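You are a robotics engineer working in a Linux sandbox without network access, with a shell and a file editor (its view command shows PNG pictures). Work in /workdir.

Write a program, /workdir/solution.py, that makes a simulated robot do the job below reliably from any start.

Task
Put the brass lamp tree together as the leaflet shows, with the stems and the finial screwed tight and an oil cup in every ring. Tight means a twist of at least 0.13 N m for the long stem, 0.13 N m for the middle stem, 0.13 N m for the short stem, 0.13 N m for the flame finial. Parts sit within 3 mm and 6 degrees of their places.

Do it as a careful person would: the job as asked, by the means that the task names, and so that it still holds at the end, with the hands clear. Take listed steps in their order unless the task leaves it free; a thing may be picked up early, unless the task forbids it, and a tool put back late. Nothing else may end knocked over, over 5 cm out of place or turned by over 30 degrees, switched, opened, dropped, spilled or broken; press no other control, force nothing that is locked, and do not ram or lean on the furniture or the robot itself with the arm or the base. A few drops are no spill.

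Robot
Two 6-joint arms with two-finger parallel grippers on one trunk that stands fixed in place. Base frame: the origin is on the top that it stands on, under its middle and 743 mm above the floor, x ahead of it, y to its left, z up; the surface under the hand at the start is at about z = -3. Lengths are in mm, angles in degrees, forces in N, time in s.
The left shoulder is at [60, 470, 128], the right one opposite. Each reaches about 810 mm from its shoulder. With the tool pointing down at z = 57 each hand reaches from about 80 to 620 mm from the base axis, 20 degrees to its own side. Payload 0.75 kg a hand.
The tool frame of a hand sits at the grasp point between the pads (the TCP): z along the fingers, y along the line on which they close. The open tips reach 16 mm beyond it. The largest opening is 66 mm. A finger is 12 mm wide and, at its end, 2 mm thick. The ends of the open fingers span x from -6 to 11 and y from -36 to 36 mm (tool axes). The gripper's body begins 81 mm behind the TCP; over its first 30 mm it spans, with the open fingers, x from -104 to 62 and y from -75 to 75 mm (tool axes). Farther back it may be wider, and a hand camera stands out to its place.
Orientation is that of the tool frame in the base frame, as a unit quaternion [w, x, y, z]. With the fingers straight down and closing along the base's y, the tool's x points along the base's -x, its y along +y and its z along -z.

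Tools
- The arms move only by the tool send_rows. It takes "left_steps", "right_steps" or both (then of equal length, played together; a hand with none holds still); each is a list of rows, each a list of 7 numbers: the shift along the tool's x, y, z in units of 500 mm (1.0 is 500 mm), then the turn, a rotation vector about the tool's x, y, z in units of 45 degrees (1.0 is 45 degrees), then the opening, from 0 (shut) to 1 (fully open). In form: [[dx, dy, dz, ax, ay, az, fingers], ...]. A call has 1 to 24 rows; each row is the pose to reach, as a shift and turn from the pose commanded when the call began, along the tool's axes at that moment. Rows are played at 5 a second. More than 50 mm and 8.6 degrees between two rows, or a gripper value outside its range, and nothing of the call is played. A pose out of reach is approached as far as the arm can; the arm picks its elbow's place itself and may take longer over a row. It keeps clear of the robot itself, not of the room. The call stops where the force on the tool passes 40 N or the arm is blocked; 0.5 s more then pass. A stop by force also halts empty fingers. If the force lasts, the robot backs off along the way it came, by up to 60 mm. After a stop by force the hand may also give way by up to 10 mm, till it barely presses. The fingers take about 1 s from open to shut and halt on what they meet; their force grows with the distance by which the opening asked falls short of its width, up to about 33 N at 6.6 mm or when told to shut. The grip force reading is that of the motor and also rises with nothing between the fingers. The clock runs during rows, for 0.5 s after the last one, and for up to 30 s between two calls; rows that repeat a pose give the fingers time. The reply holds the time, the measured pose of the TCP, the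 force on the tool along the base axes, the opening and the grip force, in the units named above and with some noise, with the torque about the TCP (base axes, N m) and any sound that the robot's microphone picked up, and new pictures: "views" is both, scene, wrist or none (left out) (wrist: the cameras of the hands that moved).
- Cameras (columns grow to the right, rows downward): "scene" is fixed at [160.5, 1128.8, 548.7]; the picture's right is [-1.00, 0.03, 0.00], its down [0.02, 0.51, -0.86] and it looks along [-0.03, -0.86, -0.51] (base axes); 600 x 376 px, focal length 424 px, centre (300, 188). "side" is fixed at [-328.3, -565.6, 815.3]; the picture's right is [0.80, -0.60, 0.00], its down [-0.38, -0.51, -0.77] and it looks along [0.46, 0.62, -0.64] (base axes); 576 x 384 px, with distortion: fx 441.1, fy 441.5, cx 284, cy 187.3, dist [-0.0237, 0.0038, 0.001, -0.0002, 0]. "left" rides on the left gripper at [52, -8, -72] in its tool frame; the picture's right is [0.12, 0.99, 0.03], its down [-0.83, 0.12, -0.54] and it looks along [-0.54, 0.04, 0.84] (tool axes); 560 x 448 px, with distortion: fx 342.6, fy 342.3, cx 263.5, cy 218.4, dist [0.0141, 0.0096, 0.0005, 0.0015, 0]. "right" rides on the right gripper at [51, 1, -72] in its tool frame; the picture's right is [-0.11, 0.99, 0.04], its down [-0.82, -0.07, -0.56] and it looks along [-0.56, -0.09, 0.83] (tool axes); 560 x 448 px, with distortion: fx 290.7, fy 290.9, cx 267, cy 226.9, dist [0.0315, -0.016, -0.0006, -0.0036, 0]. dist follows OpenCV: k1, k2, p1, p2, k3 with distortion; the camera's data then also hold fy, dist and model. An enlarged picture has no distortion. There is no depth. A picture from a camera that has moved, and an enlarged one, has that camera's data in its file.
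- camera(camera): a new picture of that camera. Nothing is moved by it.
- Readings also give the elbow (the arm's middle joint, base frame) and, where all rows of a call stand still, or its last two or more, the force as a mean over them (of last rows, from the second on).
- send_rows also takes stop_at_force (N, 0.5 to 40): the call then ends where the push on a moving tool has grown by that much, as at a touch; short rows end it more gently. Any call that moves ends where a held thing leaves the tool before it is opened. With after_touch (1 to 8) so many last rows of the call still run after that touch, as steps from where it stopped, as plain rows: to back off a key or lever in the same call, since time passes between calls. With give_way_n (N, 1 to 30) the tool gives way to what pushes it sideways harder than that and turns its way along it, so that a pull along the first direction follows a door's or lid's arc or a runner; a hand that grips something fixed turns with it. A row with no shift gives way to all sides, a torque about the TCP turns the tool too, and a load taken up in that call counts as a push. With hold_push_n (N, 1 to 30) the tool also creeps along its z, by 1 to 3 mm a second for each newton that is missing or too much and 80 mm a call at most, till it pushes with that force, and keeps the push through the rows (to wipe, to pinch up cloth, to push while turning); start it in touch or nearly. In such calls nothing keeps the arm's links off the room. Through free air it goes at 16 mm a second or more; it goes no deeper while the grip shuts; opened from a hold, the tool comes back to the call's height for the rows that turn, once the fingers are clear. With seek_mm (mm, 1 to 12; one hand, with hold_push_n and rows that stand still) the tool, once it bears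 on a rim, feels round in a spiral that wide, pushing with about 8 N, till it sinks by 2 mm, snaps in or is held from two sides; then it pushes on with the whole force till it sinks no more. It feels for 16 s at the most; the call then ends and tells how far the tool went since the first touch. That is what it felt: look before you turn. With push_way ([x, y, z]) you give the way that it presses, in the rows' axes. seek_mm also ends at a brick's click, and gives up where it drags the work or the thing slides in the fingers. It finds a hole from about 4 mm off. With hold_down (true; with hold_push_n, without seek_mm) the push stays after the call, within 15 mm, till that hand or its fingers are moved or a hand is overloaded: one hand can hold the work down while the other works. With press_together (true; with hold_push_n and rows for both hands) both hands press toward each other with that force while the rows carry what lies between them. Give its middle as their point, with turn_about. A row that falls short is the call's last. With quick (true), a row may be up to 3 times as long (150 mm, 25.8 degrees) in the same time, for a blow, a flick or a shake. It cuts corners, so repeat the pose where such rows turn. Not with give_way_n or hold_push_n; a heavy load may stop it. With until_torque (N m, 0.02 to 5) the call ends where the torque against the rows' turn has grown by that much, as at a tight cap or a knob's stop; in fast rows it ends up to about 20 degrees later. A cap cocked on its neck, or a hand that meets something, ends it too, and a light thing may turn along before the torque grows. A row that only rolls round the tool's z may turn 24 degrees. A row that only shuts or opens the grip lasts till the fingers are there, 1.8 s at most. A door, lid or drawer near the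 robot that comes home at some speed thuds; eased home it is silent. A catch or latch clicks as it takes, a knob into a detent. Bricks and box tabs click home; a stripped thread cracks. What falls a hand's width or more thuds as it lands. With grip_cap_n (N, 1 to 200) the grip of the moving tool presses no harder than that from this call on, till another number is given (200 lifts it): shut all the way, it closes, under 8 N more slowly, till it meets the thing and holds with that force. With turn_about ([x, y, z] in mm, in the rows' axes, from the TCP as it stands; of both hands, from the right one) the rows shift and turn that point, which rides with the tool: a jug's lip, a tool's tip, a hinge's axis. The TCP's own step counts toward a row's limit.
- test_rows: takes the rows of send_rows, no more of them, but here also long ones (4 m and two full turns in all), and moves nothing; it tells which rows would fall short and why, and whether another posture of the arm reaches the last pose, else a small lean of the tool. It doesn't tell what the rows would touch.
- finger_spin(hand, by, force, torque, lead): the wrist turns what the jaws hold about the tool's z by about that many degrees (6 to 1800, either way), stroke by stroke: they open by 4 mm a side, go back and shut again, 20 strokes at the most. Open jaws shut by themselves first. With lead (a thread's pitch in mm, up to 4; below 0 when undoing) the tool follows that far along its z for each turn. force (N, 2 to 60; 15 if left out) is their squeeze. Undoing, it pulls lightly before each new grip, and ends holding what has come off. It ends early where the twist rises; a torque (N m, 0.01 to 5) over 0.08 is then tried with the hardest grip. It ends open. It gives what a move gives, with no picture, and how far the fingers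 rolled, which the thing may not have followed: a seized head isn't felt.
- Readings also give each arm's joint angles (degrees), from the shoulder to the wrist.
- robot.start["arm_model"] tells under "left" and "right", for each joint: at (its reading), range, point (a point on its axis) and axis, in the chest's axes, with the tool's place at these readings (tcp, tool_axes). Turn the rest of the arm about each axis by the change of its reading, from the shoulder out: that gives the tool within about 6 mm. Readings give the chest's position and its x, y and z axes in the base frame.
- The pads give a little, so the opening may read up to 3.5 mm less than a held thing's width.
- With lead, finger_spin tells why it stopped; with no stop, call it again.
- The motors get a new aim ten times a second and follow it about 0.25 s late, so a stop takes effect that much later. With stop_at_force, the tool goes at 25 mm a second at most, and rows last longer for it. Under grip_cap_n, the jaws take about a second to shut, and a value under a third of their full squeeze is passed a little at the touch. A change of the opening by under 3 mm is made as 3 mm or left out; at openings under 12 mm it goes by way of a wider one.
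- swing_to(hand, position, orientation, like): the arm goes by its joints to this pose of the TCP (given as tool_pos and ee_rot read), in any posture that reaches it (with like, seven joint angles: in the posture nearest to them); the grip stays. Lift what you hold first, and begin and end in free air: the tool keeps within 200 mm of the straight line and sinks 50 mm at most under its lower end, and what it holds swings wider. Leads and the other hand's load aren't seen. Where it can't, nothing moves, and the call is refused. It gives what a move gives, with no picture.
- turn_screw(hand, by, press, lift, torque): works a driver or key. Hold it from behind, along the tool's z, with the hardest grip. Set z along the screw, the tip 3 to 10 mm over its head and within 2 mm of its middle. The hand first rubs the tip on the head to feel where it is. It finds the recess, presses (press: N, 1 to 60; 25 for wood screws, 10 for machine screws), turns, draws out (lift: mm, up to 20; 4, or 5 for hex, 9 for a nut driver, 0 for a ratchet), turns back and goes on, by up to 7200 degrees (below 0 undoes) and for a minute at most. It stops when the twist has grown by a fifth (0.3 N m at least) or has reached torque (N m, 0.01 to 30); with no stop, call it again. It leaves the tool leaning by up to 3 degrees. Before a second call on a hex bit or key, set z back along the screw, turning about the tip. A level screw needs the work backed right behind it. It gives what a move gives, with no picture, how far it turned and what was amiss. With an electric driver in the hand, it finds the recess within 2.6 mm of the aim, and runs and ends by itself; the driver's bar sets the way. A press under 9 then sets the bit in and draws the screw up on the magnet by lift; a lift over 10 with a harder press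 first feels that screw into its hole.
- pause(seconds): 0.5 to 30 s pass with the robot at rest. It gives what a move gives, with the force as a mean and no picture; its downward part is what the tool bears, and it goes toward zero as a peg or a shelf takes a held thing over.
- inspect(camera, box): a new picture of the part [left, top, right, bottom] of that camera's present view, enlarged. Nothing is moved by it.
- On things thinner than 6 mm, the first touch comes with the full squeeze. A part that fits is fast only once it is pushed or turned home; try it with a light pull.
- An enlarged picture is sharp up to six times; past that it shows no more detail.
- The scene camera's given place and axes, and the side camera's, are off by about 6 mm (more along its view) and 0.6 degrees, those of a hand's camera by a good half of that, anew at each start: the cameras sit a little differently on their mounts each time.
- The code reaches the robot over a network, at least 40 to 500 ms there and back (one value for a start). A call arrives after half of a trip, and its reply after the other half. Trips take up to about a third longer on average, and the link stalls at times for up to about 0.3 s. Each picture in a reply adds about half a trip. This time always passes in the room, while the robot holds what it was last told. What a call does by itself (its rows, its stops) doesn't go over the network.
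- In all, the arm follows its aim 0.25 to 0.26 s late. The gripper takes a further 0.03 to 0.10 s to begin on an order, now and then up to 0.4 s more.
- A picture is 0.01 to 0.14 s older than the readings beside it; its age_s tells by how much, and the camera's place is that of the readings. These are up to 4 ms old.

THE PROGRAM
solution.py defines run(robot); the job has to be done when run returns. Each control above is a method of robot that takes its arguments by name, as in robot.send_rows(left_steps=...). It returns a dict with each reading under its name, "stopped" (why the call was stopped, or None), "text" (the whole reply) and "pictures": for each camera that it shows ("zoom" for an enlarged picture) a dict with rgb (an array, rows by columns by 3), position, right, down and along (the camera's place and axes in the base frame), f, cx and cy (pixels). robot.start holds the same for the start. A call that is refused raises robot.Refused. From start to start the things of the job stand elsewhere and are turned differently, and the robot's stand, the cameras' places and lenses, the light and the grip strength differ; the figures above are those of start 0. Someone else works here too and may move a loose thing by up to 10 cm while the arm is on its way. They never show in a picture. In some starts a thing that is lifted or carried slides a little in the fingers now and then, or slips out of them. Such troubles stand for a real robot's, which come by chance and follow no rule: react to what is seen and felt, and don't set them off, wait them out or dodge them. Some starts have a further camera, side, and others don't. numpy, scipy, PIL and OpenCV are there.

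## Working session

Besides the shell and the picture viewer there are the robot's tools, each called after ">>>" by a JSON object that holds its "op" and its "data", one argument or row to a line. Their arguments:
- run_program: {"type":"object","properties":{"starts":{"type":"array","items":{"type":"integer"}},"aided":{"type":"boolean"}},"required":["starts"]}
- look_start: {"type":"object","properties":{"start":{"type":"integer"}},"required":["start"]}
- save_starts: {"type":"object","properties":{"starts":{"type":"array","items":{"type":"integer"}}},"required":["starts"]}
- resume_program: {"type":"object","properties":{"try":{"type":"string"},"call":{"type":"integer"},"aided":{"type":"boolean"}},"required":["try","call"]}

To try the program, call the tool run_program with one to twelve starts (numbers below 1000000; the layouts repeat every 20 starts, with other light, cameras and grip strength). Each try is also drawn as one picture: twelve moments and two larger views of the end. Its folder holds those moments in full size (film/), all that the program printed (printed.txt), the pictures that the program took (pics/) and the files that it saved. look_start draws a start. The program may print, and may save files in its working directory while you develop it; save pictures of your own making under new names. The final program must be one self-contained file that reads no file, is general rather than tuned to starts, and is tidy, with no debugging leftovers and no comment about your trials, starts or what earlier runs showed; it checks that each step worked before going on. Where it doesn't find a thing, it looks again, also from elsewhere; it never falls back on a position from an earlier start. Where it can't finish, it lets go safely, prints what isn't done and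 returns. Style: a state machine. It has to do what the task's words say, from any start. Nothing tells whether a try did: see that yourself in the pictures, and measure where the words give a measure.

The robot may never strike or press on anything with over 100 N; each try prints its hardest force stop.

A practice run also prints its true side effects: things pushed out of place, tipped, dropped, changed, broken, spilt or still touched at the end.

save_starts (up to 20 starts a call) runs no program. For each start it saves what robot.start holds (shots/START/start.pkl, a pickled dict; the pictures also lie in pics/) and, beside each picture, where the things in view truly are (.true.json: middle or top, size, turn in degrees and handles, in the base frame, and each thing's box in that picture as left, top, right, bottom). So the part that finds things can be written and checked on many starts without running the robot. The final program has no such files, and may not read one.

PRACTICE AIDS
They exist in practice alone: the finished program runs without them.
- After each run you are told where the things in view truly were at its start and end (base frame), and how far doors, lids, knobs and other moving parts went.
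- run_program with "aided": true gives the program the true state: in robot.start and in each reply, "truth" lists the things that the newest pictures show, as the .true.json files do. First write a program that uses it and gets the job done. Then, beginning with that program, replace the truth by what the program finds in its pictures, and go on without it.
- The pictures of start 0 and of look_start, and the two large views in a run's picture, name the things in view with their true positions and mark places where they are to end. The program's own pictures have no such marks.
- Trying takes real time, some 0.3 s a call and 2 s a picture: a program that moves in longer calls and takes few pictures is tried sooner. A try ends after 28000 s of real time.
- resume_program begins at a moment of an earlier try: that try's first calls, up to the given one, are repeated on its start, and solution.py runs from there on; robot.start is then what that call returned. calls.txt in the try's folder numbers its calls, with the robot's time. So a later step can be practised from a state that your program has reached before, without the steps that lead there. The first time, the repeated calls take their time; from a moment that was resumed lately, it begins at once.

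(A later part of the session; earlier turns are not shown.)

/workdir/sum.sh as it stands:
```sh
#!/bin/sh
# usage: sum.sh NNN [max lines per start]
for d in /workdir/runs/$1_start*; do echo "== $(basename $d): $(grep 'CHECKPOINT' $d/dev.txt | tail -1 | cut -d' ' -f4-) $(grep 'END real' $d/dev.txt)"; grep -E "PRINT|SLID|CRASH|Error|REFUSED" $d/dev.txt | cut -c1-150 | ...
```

>>> {"op": "run_program", "data": {
  "starts": [120,130,121,122,124,126,131,132,134,135,137,139]
}}

```text
start 120: the program ran to its end; ended at 2714 s after 1503 calls; force stops 0; side effects: none; picture: runs/031_start120/film.png
truly, at the start (base frame, mm): lamp foot middle [239.0, 145.0, 35.0], turned -100.0 degrees; drip dish middle [218.0, 295.0, 5.0], turned -81.0 degrees; lamp collar middle [70.0, -115.0, 5.0], turned 73.0 degrees; large lamp cross middle [278.0, 475.0, 3.0], turned -111.0 degrees; large oil cup middle [152.0, 635.0, 11.0], turned 38.0 degrees; large oil cup middle [253.0, -220.0, 11.0], turned -114.0 degrees; large oil cup middle [416.0, 515.0, 11.0], turned -126.0 degrees; large oil cup middle [366.0, -55.0, 11.0], turned -13.0 degrees; small lamp cross middle [238.0, -21.0, 3.0], turned -30.0 degrees; small oil cup middle [377.0, -304.0, 11.0], turned -123.0 degrees; small oil cup middle [427.0, 142.0, 11.0], turned 165.0 degrees; small oil cup middle [372.0, -176.0, 11.0], turned 172.0 degrees; small oil cup middle [315.0, -289.0, 11.0], turned -38.0 degrees; crown dish middle [137.0, -196.0, 3.0], turned 41.0 degrees; long stem middle [460.0, -185.0, 14.0], turned -160.0 degrees; middle stem middle [429.0, 246.0, 12.0], turned 171.0 degrees
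truly, at the end (base frame, mm): lamp foot middle [239.0, 146.0, 35.0], turned -101.0 degrees; drip dish middle [239.0, 145.0, 40.0], turned 114.0 degrees; lamp collar middle [239.0, 145.0, 54.0], turned 74.0 degrees; large lamp cross middle [239.0, 146.0, 134.0], turned 0.0 degrees; large oil cup middle [239.0, 62.0, 145.0], turned 44.0 degrees; large oil cup middle [155.0, 145.0, 145.0], turned -40.0 degrees; large oil cup middle [238.0, 229.0, 145.0], turned 147.0 degrees; large oil cup middle [323.0, 146.0, 145.0], turned 15.0 degrees; small lamp cross middle [236.0, 112.0, 145.0], turned -39.0 degrees; small oil cup middle [377.0, -304.0, 11.0], turned -123.0 degrees; small oil cup middle [404.0, 302.0, 11.0], turned -19.0 degrees; small oil cup middle [372.0, -176.0, 11.0], turned 172.0 degrees; small oil cup middle [315.0, -289.0, 11.0], turned -38.0 degrees; crown dish middle [137.0, -196.0, 3.0], turned 41.0 degrees; long stem middle [239.0, 146.0, 106.0], turned -169.0 degrees; middle stem middle [239.0, 146.0, 177.0], turned -64.0 degrees

start 130: the program ran to its end; ended at 2046 s after 1386 calls; force stops 0; side effects: none; picture: runs/031_start130/film.png
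truly, at the start (base frame, mm): lamp foot middle [319.0, -121.0, 28.0], turned -71.0 degrees; drip dish middle [306.0, 46.0, -2.0], turned -84.0 degrees; lamp collar middle [394.0, -218.0, -2.0], turned 142.0 degrees; large lamp cross middle [285.0, 222.0, -4.0], turned -24.0 degrees; large oil cup middle [77.0, 251.0, 3.0], turned 90.0 degrees; large oil cup middle [220.0, -451.0, 3.0], turned 108.0 degrees; large oil cup middle [424.0, -380.0, 3.0], turned 131.0 degrees; large oil cup middle [461.0, -55.0, 3.0], turned -70.0 degrees; small lamp cross middle [275.0, -271.0, -4.0], turned -6.0 degrees; small oil cup middle [583.0, -374.0, 3.0], turned -63.0 degrees; small oil cup middle [466.0, -229.0, 3.0], turned 23.0 degrees; small oil cup middle [442.0, 446.0, 3.0], turned 56.0 degrees; small oil cup middle [180.0, -142.0, 3.0], turned -37.0 degrees; crown dish middle [215.0, -549.0, -4.0], turned 152.0 degrees; long stem middle [165.0, -19.0, 6.0], turned -28.0 degrees; middle stem middle [459.0, -322.0, 5.0], turned -8.0 degrees
truly, at the end (base frame, mm): lamp foot middle [316.0, -121.0, 27.0], turned -71.0 degrees; drip dish middle [316.0, -121.0, 32.0], turned -78.0 degrees; lamp collar middle [316.0, -121.0, 47.0], turned -148.0 degrees; large lamp cross middle [316.0, -121.0, 125.0], turned -100.0 degrees; large oil cup middle [398.0, -136.0, 136.0], turned -43.0 degrees; large oil cup middle [331.0, -40.0, 136.0], turned 35.0 degrees; large oil cup middle [302.0, -202.0, 136.0], turned -158.0 degrees; large oil cup middle [235.0, -107.0, 136.0], turned 1.0 degrees; small lamp cross middle [316.0, -121.0, 189.0], turned -143.0 degrees; small oil cup middle [275.0, -152.0, 200.0], turned -157.0 degrees; small oil cup middle [357.0, -90.0, 200.0],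 turned -120.0 degrees; small oil cup middle [285.0, -80.0, 200.0], turned -114.0 degrees; small oil cup middle [347.0, -162.0, 200.0], turned -92.0 degrees; crown dish middle [316.0, -122.0, 239.0], turned 112.0 degrees; long stem middle [316.0, -121.0, 97.0], turned -47.0 degrees; middle stem middle [316.0, -121.0, 168.0], turned 134.0 degrees

start 121: the program ran to its end; ended at 1109 s after 591 calls; force stops 0; side effects: none; picture: runs/031_start121/film.png
truly, at the start (base frame, mm): lamp foot middle [259.0, 30.0, 29.0], turned -107.0 degrees; drip dish middle [249.0, 254.0, -1.0], turned -90.0 degrees; lamp collar middle [253.0, -293.0, -1.0], turned 59.0 degrees; large lamp cross middle [256.0, 368.0, -3.0], turned -46.0 degrees; large oil cup middle [438.0, -118.0, 5.0], turned -109.0 degrees; large oil cup middle [373.0, -321.0, 5.0], turned -22.0 degrees; large oil cup middle [311.0, -437.0, 5.0], turned 39.0 degrees; large oil cup middle [396.0, 171.0, 5.0], turned 108.0 degrees; small lamp cross middle [287.0, -148.0, -3.0], turned -43.0 degrees; small oil cup middle [116.0, -203.0, 5.0], turned 59.0 degrees; small oil cup middle [175.0, 603.0, 5.0], turned 162.0 degrees; small oil cup middle [140.0, 89.0, 5.0], turned -102.0 degrees; small oil cup middle [240.0, -378.0, 5.0], turned 26.0 degrees; crown dish middle [451.0, -270.0, -3.0], turned -1.0 degrees; long stem middle [422.0, -5.0, 8.0], turned 75.0 degrees; middle stem middle [446.0, 148.0, 7.0], turned 85.0 degrees
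truly, at the end (base frame, mm): lamp foot middle [236.0, 71.0, 29.0], turned -102.0 degrees; drip dish middle [240.0, 134.0, 16.0], turned -163.0 degrees; lamp collar middle [253.0, -293.0, -1.0], turned 59.0 degrees; large lamp cross middle [256.0, 368.0, -3.0], turned -46.0 degrees; large oil cup middle [438.0, -118.0, 5.0], turned -109.0 degrees; large oil cup middle [373.0, -321.0, 5.0], turned -22.0 degrees; large oil cup middle [311.0, -437.0, 5.0], turned 39.0 degrees; large oil cup middle [396.0, 171.0, 5.0], turned 108.0 degrees; small lamp cross middle [287.0, -148.0, -3.0], turned -43.0 degrees; small oil cup middle [116.0, -203.0, 5.0], turned 59.0 degrees; small oil cup middle [175.0, 603.0, 5.0], turned 162.0 degrees; small oil cup middle [140.0, 89.0, 5.0], turned -102.0 degrees; small oil cup middle [240.0, -378.0, 5.0], turned 26.0 degrees; crown dish middle [451.0, -270.0, -3.0], turned -1.0 degrees; long stem middle [422.0, -5.0, 8.0], turned 75.0 degrees; middle stem middle [446.0, 148.0, 7.0], turned 85.0 degrees

start 122: the program ran to its end; ended at 285 s after 197 calls; force stops 5, the hardest at 47 N; side effects: none; picture: runs/031_start122/film.png
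truly, at the start (base frame, mm): lamp foot middle [270.0, -15.0, 29.0], turned -80.0 degrees; drip dish middle [254.0, 157.0, -1.0], turned -53.0 degrees; lamp collar middle [436.0, -84.0, -1.0], turned -74.0 degrees; large lamp cross middle [270.0, 276.0, -4.0], turned -44.0 degrees; large oil cup middle [218.0, -459.0, 4.0], turned 73.0 degrees; large oil cup middle [382.0, -195.0, 4.0], turned -178.0 degrees; large oil cup middle [437.0, -414.0, 4.0], turned 18.0 degrees; large oil cup middle [385.0, 34.0, 4.0], turned 50.0 degrees; small lamp cross middle [262.0, -172.0, -4.0], turned -28.0 degrees; small oil cup middle [473.0, -495.0, 4.0], turned -64.0 degrees; small oil cup middle [293.0, -474.0, 4.0], turned -124.0 degrees; small oil cup middle [227.0, 470.0, 4.0], turned 110.0 degrees; small oil cup middle [296.0, 437.0, 4.0], turned -120.0 degrees; crown dish middle [157.0, -321.0, -4.0], turned -17.0 degrees; long stem middle [256.0, -402.0, 7.0], turned -19.0 degrees; middle stem middle [427.0, -257.0, 6.0], turned 16.0 degrees
truly, at the end (base frame, mm): lamp foot middle [270.0, -14.0, 29.0], turned -80.0 degrees; drip dish middle [254.0, 157.0, -1.0], turned -53.0 degrees; lamp collar middle [436.0, -84.0, -1.0], turned -74.0 degrees; large lamp cross middle [270.0, 276.0, -4.0], turned -44.0 degrees; large oil cup middle [218.0, -459.0, 4.0], turned 73.0 degrees; large oil cup middle [382.0, -195.0, 4.0], turned -178.0 degrees; large oil cup middle [437.0, -414.0, 4.0], turned 18.0 degrees; large oil cup middle [385.0, 34.0, 4.0], turned 50.0 degrees; small lamp cross middle [262.0, -172.0, -4.0], turned -28.0 degrees; small oil cup middle [473.0, -495.0, 4.0], turned -64.0 degrees; small oil cup middle [293.0, -474.0, 4.0], turned -124.0 degrees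; small oil cup middle [227.0, 470.0, 4.0], turned 110.0 degrees; small oil cup middle [296.0, 437.0, 4.0], turned -120.0 degrees; crown dish middle [157.0, -321.0, -4.0], turned -17.0 degrees; long stem middle [256.0, -402.0, 7.0], turned -19.0 degrees; middle stem middle [427.0, -257.0, 6.0], turned 16.0 degrees

start 124: the program ran to its end; ended at 2250 s after 1522 calls; force stops 0; side effects: none; picture: runs/031_start124/film.png
truly, at the start (base frame, mm): lamp foot middle [274.0, 2.0, 25.0], turned -84.0 degrees; drip dish middle [259.0, 175.0, -3.0], turned -106.0 degrees; lamp collar middle [213.0, -385.0, -3.0], turned -111.0 degrees; large lamp cross middle [344.0, 321.0, -5.0], turned -54.0 degrees; large oil cup middle [50.0, -325.0, 2.0], turned -133.0 degrees; large oil cup middle [202.0, 516.0, 2.0], turned -26.0 degrees; large oil cup middle [421.0, 51.0, 2.0], turned 122.0 degrees; large oil cup middle [258.0, -277.0, 2.0], turned 58.0 degrees; small lamp cross middle [275.0, -144.0, -5.0], turned -34.0 degrees; small oil cup middle [33.0, -150.0, 2.0], turned -50.0 degrees; small oil cup middle [400.0, -201.0, 2.0], turned 19.0 degrees; small oil cup middle [403.0, -99.0, 2.0], turned 125.0 degrees; small oil cup middle [434.0, 128.0, 2.0], turned -123.0 degrees; crown dish middle [25.0, -213.0, -5.0], turned 135.0 degrees; long stem middle [443.0, -63.0, 5.0], turned 161.0 degrees; middle stem middle [485.0, -336.0, 4.0], turned 113.0 degrees
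truly, at the end (base frame, mm): lamp foot middle [226.0, 51.0, 25.0], turned -86.0 degrees; drip dish middle [226.0, 50.0, 30.0], turned -81.0 degrees; lamp collar middle [226.0, 51.0, 43.0], turned -178.0 degrees; large lamp cross middle [226.0, 51.0, 118.0], turned -93.0 degrees; large oil cup middle [148.0, 55.0, 128.0], turned 155.0 degrees; large oil cup middle [230.0, 128.0, 128.0], turned -129.0 degrees; large oil cup middle [303.0, 46.0, 128.0], turned 22.0 degrees; large oil cup middle [221.0, -27.0, 128.0], turned 75.0 degrees; small lamp cross middle [226.0, 51.0, 178.0], turned -49.0 degrees; small oil cup middle [193.0, 88.0, 188.0], turned -8.0 degrees; small oil cup middle [189.0, 19.0, 188.0], turned 37.0 degrees; small oil cup middle [258.0, 14.0, 188.0], turned 175.0 degrees; small oil cup middle [262.0, 83.0, 188.0], turned -176.0 degrees; crown dish middle [226.0, 51.0, 225.0], turned -5.0 degrees; long stem middle [226.0, 51.0, 91.0], turned 105.0 degrees; middle stem middle [226.0, 51.0, 157.0], turned -162.0 degrees

start 126: the program ran to its end; ended at 1269 s after 725 calls; force stops 0; side effects: none; picture: runs/031_start126/film.png
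truly, at the start (base frame, mm): lamp foot middle [291.0, -49.0, 36.0], turned -79.0 degrees; drip dish middle [282.0, 168.0, 5.0], turned -65.0 degrees; lamp collar middle [183.0, 5.0, 5.0], turned 96.0 degrees; large lamp cross middle [281.0, 295.0, 2.0], turned -36.0 degrees; large oil cup middle [465.0, 204.0, 10.0], turned 173.0 degrees; large oil cup middle [377.0, 478.0, 10.0], turned -116.0 degrees; large oil cup middle [456.0, -143.0, 10.0], turned -130.0 degrees; large oil cup middle [189.0, -501.0, 10.0], turned -29.0 degrees; small lamp cross middle [255.0, -225.0, 2.0], turned 105.0 degrees; small oil cup middle [452.0, 21.0, 10.0], turned 137.0 degrees; small oil cup middle [59.0, -323.0, 10.0], turned 22.0 degrees; small oil cup middle [368.0, -373.0, 10.0], turned 124.0 degrees; small oil cup middle [459.0, -231.0, 10.0], turned 30.0 degrees; crown dish middle [321.0, -493.0, 2.0], turned 126.0 degrees; long stem middle [65.0, -210.0, 14.0], turned 54.0 degrees; middle stem middle [421.0, -467.0, 12.0], turned 176.0 degrees
truly, at the end (base frame, mm): lamp foot middle [257.0, -95.0, 36.0], turned -61.0 degrees; drip dish middle [257.0, -95.0, 41.0], turned -56.0 degrees; lamp collar middle [258.0, -95.0, 56.0], turned 63.0 degrees; large lamp cross middle [281.0, 295.0, 2.0], turned -36.0 degrees; large oil cup middle [465.0, 204.0, 10.0], turned 173.0 degrees; large oil cup middle [377.0, 478.0, 10.0], turned -116.0 degrees; large oil cup middle [456.0, -143.0, 10.0], turned -130.0 degrees; large oil cup middle [189.0, -501.0, 10.0], turned -29.0 degrees; small lamp cross middle [544.0, -380.0, 2.0], turned 60.0 degrees; small oil cup middle [452.0, 21.0, 10.0], turned 137.0 degrees; small oil cup middle [59.0, -323.0, 10.0], turned 22.0 degrees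; small oil cup middle [368.0, -373.0, 10.0], turned 124.0 degrees; small oil cup middle [459.0, -231.0, 10.0], turned 30.0 degrees; crown dish middle [321.0, -493.0, 2.0], turned 126.0 degrees; long stem middle [243.0, -80.0, 76.0], turned -30.0 degrees; middle stem middle [421.0, -467.0, 12.0], turned 176.0 degrees

start 131: the program ran to its end; ended at 3401 s after 1836 calls; force stops 0; side effects: none; picture: runs/031_start131/film.png
truly, at the start (base frame, mm): lamp foot middle [282.0, 144.0, 30.0], turned -91.0 degrees; drip dish middle [286.0, 300.0, 3.0], turned -107.0 degrees; lamp collar middle [441.0, 69.0, 3.0], turned -12.0 degrees; large lamp cross middle [335.0, 484.0, 1.0], turned 161.0 degrees; large oil cup middle [466.0, -179.0, 8.0], turned -150.0 degrees; large oil cup middle [446.0, 632.0, 8.0], turned 151.0 degrees; large oil cup middle [128.0, 30.0, 8.0], turned -69.0 degrees; large oil cup middle [252.0, -285.0, 8.0], turned -75.0 degrees; small lamp cross middle [286.0, -61.0, 1.0], turned -87.0 degrees; small oil cup middle [192.0, 534.0, 8.0], turned 159.0 degrees; small oil cup middle [329.0, -155.0, 8.0], turned 165.0 degrees; small oil cup middle [442.0, -9.0, 8.0], turned 167.0 degrees; small oil cup middle [99.0, -43.0, 8.0], turned 15.0 degrees; crown dish middle [374.0, -283.0, 1.0], turned 22.0 degrees; long stem middle [318.0, -362.0, 11.0], turned 114.0 degrees; middle stem middle [68.0, -277.0, 10.0], turned -22.0 degrees
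truly, at the end (base frame, mm): lamp foot middle [278.0, 151.0, 30.0], turned -94.0 degrees; drip dish middle [278.0, 150.0, 35.0], turned 165.0 degrees; lamp collar middle [278.0, 150.0, 48.0], turned 69.0 degrees; large lamp cross middle [278.0, 151.0, 120.0], turned -80.0 degrees; large oil cup middle [204.0, 137.0, 129.0], turned 159.0 degrees; large oil cup middle [292.0, 77.0, 129.0], turned -134.0 degrees; large oil cup middle [265.0, 225.0, 129.0], turned -58.0 degrees; large oil cup middle [352.0, 164.0, 129.0], turned -29.0 degrees; small lamp cross middle [278.0, 151.0, 178.0], turned -36.0 degrees; small oil cup middle [316.0, 123.0, 188.0], turned -74.0 degrees; small oil cup middle [306.0, 189.0, 188.0], turned 73.0 degrees; small oil cup middle [250.0, 113.0, 188.0], turned 138.0 degrees; small oil cup middle [240.0, 178.0, 188.0], turned -49.0 degrees; crown dish middle [278.0, 151.0, 223.0], turned 71.0 degrees; long stem middle [278.0, 151.0, 94.0], turned -59.0 degrees; middle stem middle [278.0, 151.0, 158.0], turned 6.0 degrees

start 132: the program ran to its end; ended at 2752 s after 1455 calls; force stops 0; side effects: none; picture: runs/031_start132/film.png
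truly, at the start (base frame, mm): lamp foot middle [288.0, 124.0, 33.0], turned -99.0 degrees; drip dish middle [252.0, 321.0, 5.0], turned -93.0 degrees; lamp collar middle [381.0, -70.0, 5.0], turned -138.0 degrees; large lamp cross middle [331.0, 435.0, 3.0], turned -66.0 degrees; large oil cup middle [127.0, 163.0, 10.0], turned 98.0 degrees; large oil cup middle [335.0, 630.0, 10.0], turned 158.0 degrees; large oil cup middle [409.0, 139.0, 10.0], turned 79.0 degrees; large oil cup middle [2.0, -152.0, 10.0], turned 0.0 degrees; small lamp cross middle [229.0, -16.0, 3.0], turned -51.0 degrees; small oil cup middle [431.0, -340.0, 10.0], turned 84.0 degrees; small oil cup middle [390.0, 66.0, 10.0], turned -10.0 degrees; small oil cup middle [122.0, 65.0, 10.0], turned -25.0 degrees; small oil cup middle [57.0, -304.0, 10.0], turned 5.0 degrees; crown dish middle [127.0, -218.0, 3.0], turned 121.0 degrees; long stem middle [371.0, -146.0, 13.0], turned -47.0 degrees; middle stem middle [219.0, -327.0, 12.0], turned 33.0 degrees
truly, at the end (base frame, mm): lamp foot middle [286.0, 129.0, 33.0], turned -98.0 degrees; drip dish middle [287.0, 128.0, 38.0], turned 88.0 degrees; lamp collar middle [286.0, 128.0, 51.0], turned -80.0 degrees; large lamp cross middle [286.0, 128.0, 126.0], turned -94.0 degrees; large oil cup middle [364.0, 124.0, 136.0], turned -15.0 degrees; large oil cup middle [291.0, 206.0, 136.0], turned 154.0 degrees; large oil cup middle [208.0, 133.0, 136.0], turned -1.0 degrees; large oil cup middle [281.0, 50.0, 136.0], turned -53.0 degrees; small lamp cross middle [286.0, 129.0, 187.0], turned -48.0 degrees; small oil cup middle [254.0, 165.0, 197.0], turned -12.0 degrees; small oil cup middle [323.0, 162.0, 197.0], turned -60.0 degrees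; small oil cup middle [250.0, 96.0, 197.0], turned -165.0 degrees; small oil cup middle [319.0, 93.0, 197.0], turned 98.0 degrees; crown dish middle [286.0, 129.0, 234.0], turned -156.0 degrees; long stem middle [286.0, 129.0, 99.0], turned -155.0 degrees; middle stem middle [286.0, 129.0, 166.0], turned -85.0 degrees

start 134: the program ran to its end; ended at 1998 s after 1011 calls; force stops 1, the hardest at 40 N; side effects: none; picture: runs/031_start134/film.png
truly, at the start (base frame, mm): lamp foot middle [285.0, 136.0, 37.0], turned -87.0 degrees; drip dish middle [279.0, 291.0, 7.0], turned -83.0 degrees; lamp collar middle [323.0, -30.0, 7.0], turned -131.0 degrees; large lamp cross middle [266.0, 435.0, 5.0], turned -51.0 degrees; large oil cup middle [313.0, -367.0, 13.0], turned -105.0 degrees; large oil cup middle [440.0, -170.0, 13.0], turned -31.0 degrees; large oil cup middle [358.0, -306.0, 13.0], turned -101.0 degrees; large oil cup middle [442.0, 260.0, 13.0], turned 68.0 degrees; small lamp cross middle [181.0, -77.0, 5.0], turned 65.0 degrees; small oil cup middle [203.0, 652.0, 13.0], turned 41.0 degrees; small oil cup middle [81.0, -236.0, 13.0], turned 26.0 degrees; small oil cup middle [427.0, 72.0, 13.0], turned 170.0 degrees; small oil cup middle [405.0, -273.0, 13.0], turned 115.0 degrees; crown dish middle [422.0, -59.0, 5.0], turned -169.0 degrees; long stem middle [321.0, -192.0, 16.0], turned -143.0 degrees; middle stem middle [30.0, -341.0, 15.0], turned -13.0 degrees
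truly, at the end (base frame, mm): lamp foot middle [284.0, 140.0, 37.0], turned -85.0 degrees; drip dish middle [283.0, 139.0, 41.0], turned -121.0 degrees; lamp collar middle [283.0, 140.0, 56.0], turned 153.0 degrees; large lamp cross middle [284.0, 140.0, 133.0], turned -89.0 degrees; large oil cup middle [365.0, 141.0, 144.0], turned -103.0 degrees; large oil cup middle [285.0, 58.0, 144.0], turned 7.0 degrees; large oil cup middle [282.0, 222.0, 144.0], turned -176.0 degrees; large oil cup middle [202.0, 138.0, 144.0], turned -27.0 degrees; small lamp cross middle [181.0, -77.0, 5.0], turned 65.0 degrees; small oil cup middle [203.0, 652.0, 13.0], turned 41.0 degrees; small oil cup middle [81.0, -236.0, 13.0], turned 26.0 degrees; small oil cup middle [427.0, 72.0, 13.0], turned 170.0 degrees; small oil cup middle [405.0, -273.0, 13.0], turned 115.0 degrees; crown dish middle [422.0, -59.0, 5.0], turned -169.0 degrees; long stem middle [284.0, 140.0, 106.0], turned -98.0 degrees; middle stem middle [29.0, -348.0, 15.0], turned -92.0 degrees

start 135: the program ran to its end; ended at 1888 s after 948 calls; force stops 0; side effects: none; picture: runs/031_start135/film.png
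truly, at the start (base frame, mm): lamp foot middle [263.0, 192.0, 30.0], turned -95.0 degrees; drip dish middle [205.0, 352.0, 0.0], turned -76.0 degrees; lamp collar middle [27.0, -211.0, 0.0], turned 171.0 degrees; large lamp cross middle [375.0, 537.0, -2.0], turned 179.0 degrees; large oil cup middle [406.0, -188.0, 6.0], turned -72.0 degrees; large oil cup middle [461.0, -95.0, 6.0], turned 160.0 degrees; large oil cup middle [266.0, -120.0, 6.0], turned -112.0 degrees; large oil cup middle [143.0, -296.0, 6.0], turned 30.0 degrees; small lamp cross middle [237.0, 10.0, -2.0], turned -57.0 degrees; small oil cup middle [253.0, 707.0, 6.0], turned 36.0 degrees; small oil cup middle [397.0, 265.0, 6.0], turned -80.0 degrees; small oil cup middle [186.0, 577.0, 6.0], turned 0.0 degrees; small oil cup middle [427.0, 349.0, 6.0], turned 112.0 degrees; crown dish middle [310.0, -212.0, -2.0], turned -5.0 degrees; long stem middle [134.0, -113.0, 9.0], turned 28.0 degrees; middle stem middle [418.0, 172.0, 8.0], turned 11.0 degrees
truly, at the end (base frame, mm): lamp foot middle [260.0, 196.0, 30.0], turned -93.0 degrees; drip dish middle [260.0, 196.0, 35.0], turned 71.0 degrees; lamp collar middle [260.0, 196.0, 49.0], turned 157.0 degrees; large lamp cross middle [260.0, 195.0, 128.0], turned -41.0 degrees; large oil cup middle [206.0, 133.0, 139.0], turned -98.0 degrees; large oil cup middle [322.0, 142.0, 138.0], turned 158.0 degrees; large oil cup middle [314.0, 258.0, 138.0], turned -139.0 degrees; large oil cup middle [198.0, 249.0, 139.0], turned 172.0 degrees; small lamp cross middle [237.0, 10.0, -2.0], turned -57.0 degrees; small oil cup middle [253.0, 707.0, 6.0], turned 36.0 degrees; small oil cup middle [397.0, 265.0, 6.0], turned -80.0 degrees; small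 oil cup middle [186.0, 577.0, 6.0], turned 0.0 degrees; small oil cup middle [427.0, 349.0, 6.0], turned 112.0 degrees; crown dish middle [310.0, -212.0, -2.0], turned -5.0 degrees; long stem middle [260.0, 196.0, 100.0], turned -66.0 degrees; middle stem middle [185.0, 210.0, 27.0], turned -31.0 degrees

start 137: the program ran to its end; ended at 1764 s after 1056 calls; force stops 0; side effects: none; picture: runs/031_start137/film.png
truly, at the start (base frame, mm): lamp foot middle [244.0, 118.0, 26.0], turned -80.0 degrees; drip dish middle [149.0, -52.0, -1.0], turned -83.0 degrees; lamp collar middle [355.0, 59.0, -1.0], turned -4.0 degrees; large lamp cross middle [258.0, 443.0, -3.0], turned -58.0 degrees; large oil cup middle [98.0, 78.0, 4.0], turned -99.0 degrees; large oil cup middle [88.0, -162.0, 4.0], turned 155.0 degrees; large oil cup middle [207.0, -325.0, 4.0], turned -103.0 degrees; large oil cup middle [400.0, 127.0, 4.0], turned -108.0 degrees; small lamp cross middle [192.0, 286.0, -3.0], turned -47.0 degrees; small oil cup middle [399.0, 265.0, 4.0], turned -51.0 degrees; small oil cup middle [341.0, 630.0, 4.0], turned -23.0 degrees; small oil cup middle [446.0, -209.0, 4.0], turned 148.0 degrees; small oil cup middle [194.0, -239.0, 4.0], turned 52.0 degrees; crown dish middle [100.0, -320.0, -3.0], turned 154.0 degrees; long stem middle [104.0, 170.0, 7.0], turned 54.0 degrees; middle stem middle [336.0, -17.0, 6.0], turned 10.0 degrees
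truly, at the end (base frame, mm): lamp foot middle [242.0, 122.0, 26.0], turned -81.0 degrees; drip dish middle [242.0, 121.0, 30.0], turned -123.0 degrees; lamp collar middle [242.0, 122.0, 43.0], turned 11.0 degrees; large lamp cross middle [242.0, 122.0, 114.0], turned -92.0 degrees; large oil cup middle [316.0, 119.0, 124.0], turned -100.0 degrees; large oil cup middle [245.0, 197.0, 124.0], turned 173.0 degrees; large oil cup middle [239.0, 48.0, 124.0], turned -102.0 degrees; large oil cup middle [168.0, 125.0, 124.0], turned -61.0 degrees; small lamp cross middle [192.0, 286.0, -3.0], turned -47.0 degrees; small oil cup middle [399.0, 265.0, 4.0], turned -51.0 degrees; small oil cup middle [341.0, 630.0, 4.0], turned -23.0 degrees; small oil cup middle [446.0, -209.0, 4.0], turned 148.0 degrees; small oil cup middle [194.0, -239.0, 4.0], turned 52.0 degrees; crown dish middle [100.0, -320.0, -3.0], turned 154.0 degrees; long stem middle [242.0, 122.0, 89.0], turned 109.0 degrees; middle stem middle [242.0, 122.0, 157.0], turned -146.0 degrees

start 139: the program ran to its end; ended at 2573 s after 1680 calls; force stops 0; side effects: none; picture: runs/031_start139/film.png
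truly, at the start (base frame, mm): lamp foot middle [277.0, 21.0, 34.0], turned -82.0 degrees; drip dish middle [216.0, 153.0, 7.0], turned -87.0 degrees; lamp collar middle [107.0, 59.0, 7.0], turned 164.0 degrees; large lamp cross middle [374.0, 521.0, 5.0], turned -92.0 degrees; large oil cup middle [356.0, 311.0, 12.0], turned 49.0 degrees; large oil cup middle [417.0, -251.0, 12.0], turned 62.0 degrees; large oil cup middle [335.0, -331.0, 12.0], turned -171.0 degrees; large oil cup middle [448.0, 236.0, 12.0], turned 132.0 degrees; small lamp cross middle [169.0, -133.0, 5.0], turned -22.0 degrees; small oil cup middle [465.0, 370.0, 12.0], turned 17.0 degrees; small oil cup middle [255.0, -246.0, 12.0], turned -96.0 degrees; small oil cup middle [423.0, 118.0, 12.0], turned -95.0 degrees; small oil cup middle [513.0, -417.0, 12.0], turned 164.0 degrees; crown dish middle [369.0, -57.0, 5.0], turned 101.0 degrees; long stem middle [414.0, -113.0, 14.0], turned 175.0 degrees; middle stem middle [391.0, 31.0, 13.0], turned 61.0 degrees
truly, at the end (base frame, mm): lamp foot middle [241.0, 56.0, 34.0], turned -86.0 degrees; drip dish middle [242.0, 56.0, 38.0], turned 104.0 degrees; lamp collar middle [242.0, 56.0, 51.0], turned 150.0 degrees; large lamp cross middle [241.0, 57.0, 122.0], turned 43.0 degrees; large oil cup middle [191.0, 112.0, 132.0], turned 31.0 degrees; large oil cup middle [186.0, 6.0, 132.0], turned 59.0 degrees; large oil cup middle [297.0, 108.0, 132.0], turned -68.0 degrees; large oil cup middle [292.0, 2.0, 132.0], turned 51.0 degrees; small lamp cross middle [242.0, 57.0, 180.0], turned -5.0 degrees; small oil cup middle [246.0, 103.0, 190.0], turned -103.0 degrees; small oil cup middle [288.0, 53.0, 190.0], turned 59.0 degrees; small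 oil cup middle [238.0, 11.0, 190.0], turned 89.0 degrees; small oil cup middle [195.0, 61.0, 190.0], turned 162.0 degrees; crown dish middle [242.0, 56.0, 225.0], turned 143.0 degrees; long stem middle [241.0, 56.0, 97.0], turned -79.0 degrees; short stem middle [241.0, 56.0, 212.0], turned -84.0 degrees
```

```bash
cd /workdir && ls && wc -l src/*.py && ./sum.sh 031 | cut -c1-220 | head -80
```

```text
build.sh
dev
lg.sh
mo.sh
mont.py
pics
res.sh
runs
shots
solution.py
src
src_c5
src_c6
start0
sum.sh
tr.py
   113 src/a_geom.py
   113 src/b_parts.py
   174 src/c_vision.py
   204 src/d_model.py
   164 src/e_arm.py
   354 src/f_world.py
   279 src/g_plan.py
   338 src/h_hand.py
   306 src/i_job.py
  2045 total
== 031_start120: ON 10 middle stem [1503 t2714] END real 2809.73 cpu 512.43
[488 t773] PRINT Trouble: injected drop
[559 t910] PRINT Trouble: injected drop
[584 t957] SLID middle stem [ 3.  -3.5  0.  -2.4 -0.2  7.3]
[758 t1229] PRINT Trouble: injected drop
[1407 t2506] PRINT Trouble: the small cross is not where it was
[1501 t2706] PRINT Trouble: the small cross is not where it was
== 031_start121: site [591 t1109] END real 856.27 cpu 85.34
[156 t258] PRINT Trouble: injected drop
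[303 t544] PRINT Trouble: not found: drip dish
[447 t810] PRINT Trouble: the drip dish is not where it was
[590 t1105] PRINT Trouble: not found: drip dish
[591 t1109] PRINT Not done: foot not on, drip dish not on, collar not on, long stem not on, large cross not on, large cup not on, large cup not on, la
== 031_start122: site [197 t285] END real 283.83 cpu 40.17
[124 t142] PRINT Trouble: the right arm was stopped: stopped in row 5 (right hand): the force on the tool passed its limit at 40 N (the readings are f
[141 t180] PRINT Trouble: the right arm was stopped: stopped in row 5 (right hand): the force on the tool passed its limit at 43 N (the readings are f
[161 t211] PRINT Trouble: the right arm was stopped: stopped in row 7 (right hand): the force on the tool passed its limit at 47 N (the readings are f
[176 t237] PRINT Trouble: the right arm was stopped: stopped in row 5 (right hand): the force on the tool passed its limit at 45 N (the readings are f
[193 t274] PRINT Trouble: the right arm was stopped: stopped in row 5 (right hand): the force on the tool passed its limit at 40 N (the readings are f
[197 t285] PRINT Not done: foot not on, drip dish not on, collar not on, long stem not on, large cross not on, large cup not on, large cup not on, lar
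== 031_start124: ON 18 finial [1522 t2250] END real 3008.36 cpu 66.95
[590 t899] PRINT Trouble: injected drop
[1522 t2250] PRINT The lamp is together.
== 031_start126: ON 3 collar [725 t1269] END real 1059.29 cpu 140.70
[123 t181] PRINT Trouble: the foot is not where it was
[265 t444] PRINT Trouble: injected drop
[507 t874] PRINT Trouble: not found: long stem
[724 t1261] PRINT Trouble: not found: long stem
[725 t1269] PRINT Not done: long stem not on, large cross not on, large cup not on, large cup not on, large cup not on, large cup not on, middle stem 
== 031_start130: ON 18 finial [1386 t2046] END real 2662.46 cpu 71.98
[1117 t1680] PRINT Trouble: injected drop
[1141 t1718] PRINT Trouble: the finial is not where it was
[1386 t2046] PRINT The lamp is together.
== 031_start131: ON 18 finial [1836 t3401] END real 4171.79 cpu 94.50
[208 t419] PRINT Trouble: injected drop
[539 t1070] PRINT Trouble: the large cup is not where it was
[1556 t2902] PRINT Trouble: injected drop
[1836 t3401] PRINT The lamp is together.
== 031_start132: ON 18 finial [1455 t2752] END real 3306.71 cpu 69.97
[146 t276] PRINT Trouble: the large cup is not where it was
[846 t1585] SLID small cross [-1.3  0.1  1.   0.4 -6.9  0.7]
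[916 t1747] PRINT Trouble: injected drop
[1455 t2752] PRINT The lamp is together.
== 031_start134: ON 9 large cup [1011 t1998] END real 1740.38 cpu 209.66
[126 t196] PRINT Trouble: injected drop
[276 t525] PRINT Trouble: the right arm did not get where it was sent
[429 t844] PRINT Trouble: the left arm was stopped: stopped in row 5 (left hand): the force on the tool passed its limit at 40 N (the readings are fro
[450 t885] PRINT Trouble: the left arm did not get where it was sent
[501 t994] SLID drip dish [ 1.  -1.  -3.1 -0.2 -9.6 -0.1]
[955 t1816] PRINT Trouble: the fingers missed the middle stem
== 031_start135: ON 9 large cup [948 t1888] END real 1614.99 cpu 104.23
[128 t239] PRINT Trouble: the drip dish is not where it was
[156 t305] PRINT Trouble: injected drop
[196 t385] SLID drip dish [ 1.8  0.6 -3.3 -0.1  9.3  0.1]
[278 t571] PRINT Trouble: injected drop
[697 t1362] PRINT Trouble: injected drop
[714 t1398] PRINT Trouble: the middle stem is not where it was
== 031_start137: ON 9 large cup [1056 t1764] END real 1683.00 cpu 151.04
[119 t170] PRINT Trouble: the drip dish is not where it was
[775 t1286] PRINT Trouble: the left arm was stopped: stopped in row 8 (left hand): the held thing left the tool; the commanded pose is now the measure
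[777 t1290] PRINT Trouble: the left arm was stopped: stopped in row 9 (left hand): the held thing left the tool; the commanded pose is now the measure
[897 t1506] PRINT Trouble: the left arm was stopped: stopped in row 6 (left hand): the held thing left the tool; the commanded pose is now the measure
[954 t1594] PRINT Trouble: the left arm was stopped: stopped in row 6 (left hand): the held thing left the tool; the commanded pose is now the measure
[1050 t1750] PRINT Trouble: the left arm was stopped: stopped in row 7 (left hand): the held thing left the tool; the commanded pose is now the measur
== 031_start139: ON 18 finial [1680 t2573] END real 3522.51 cpu 78.50
[153 t247] PRINT Trouble: the left arm was stopped: stopped in row 9 (left hand): the held thing left the tool; the commanded pose is now the measured
[618 t1008] PRINT Trouble: injected drop
[883 t1419] SLID small cup [-0.1 -0.1  3.1  0.5 -0.2 -0. ]
[1680 t2573] PRINT The lamp is together.
```

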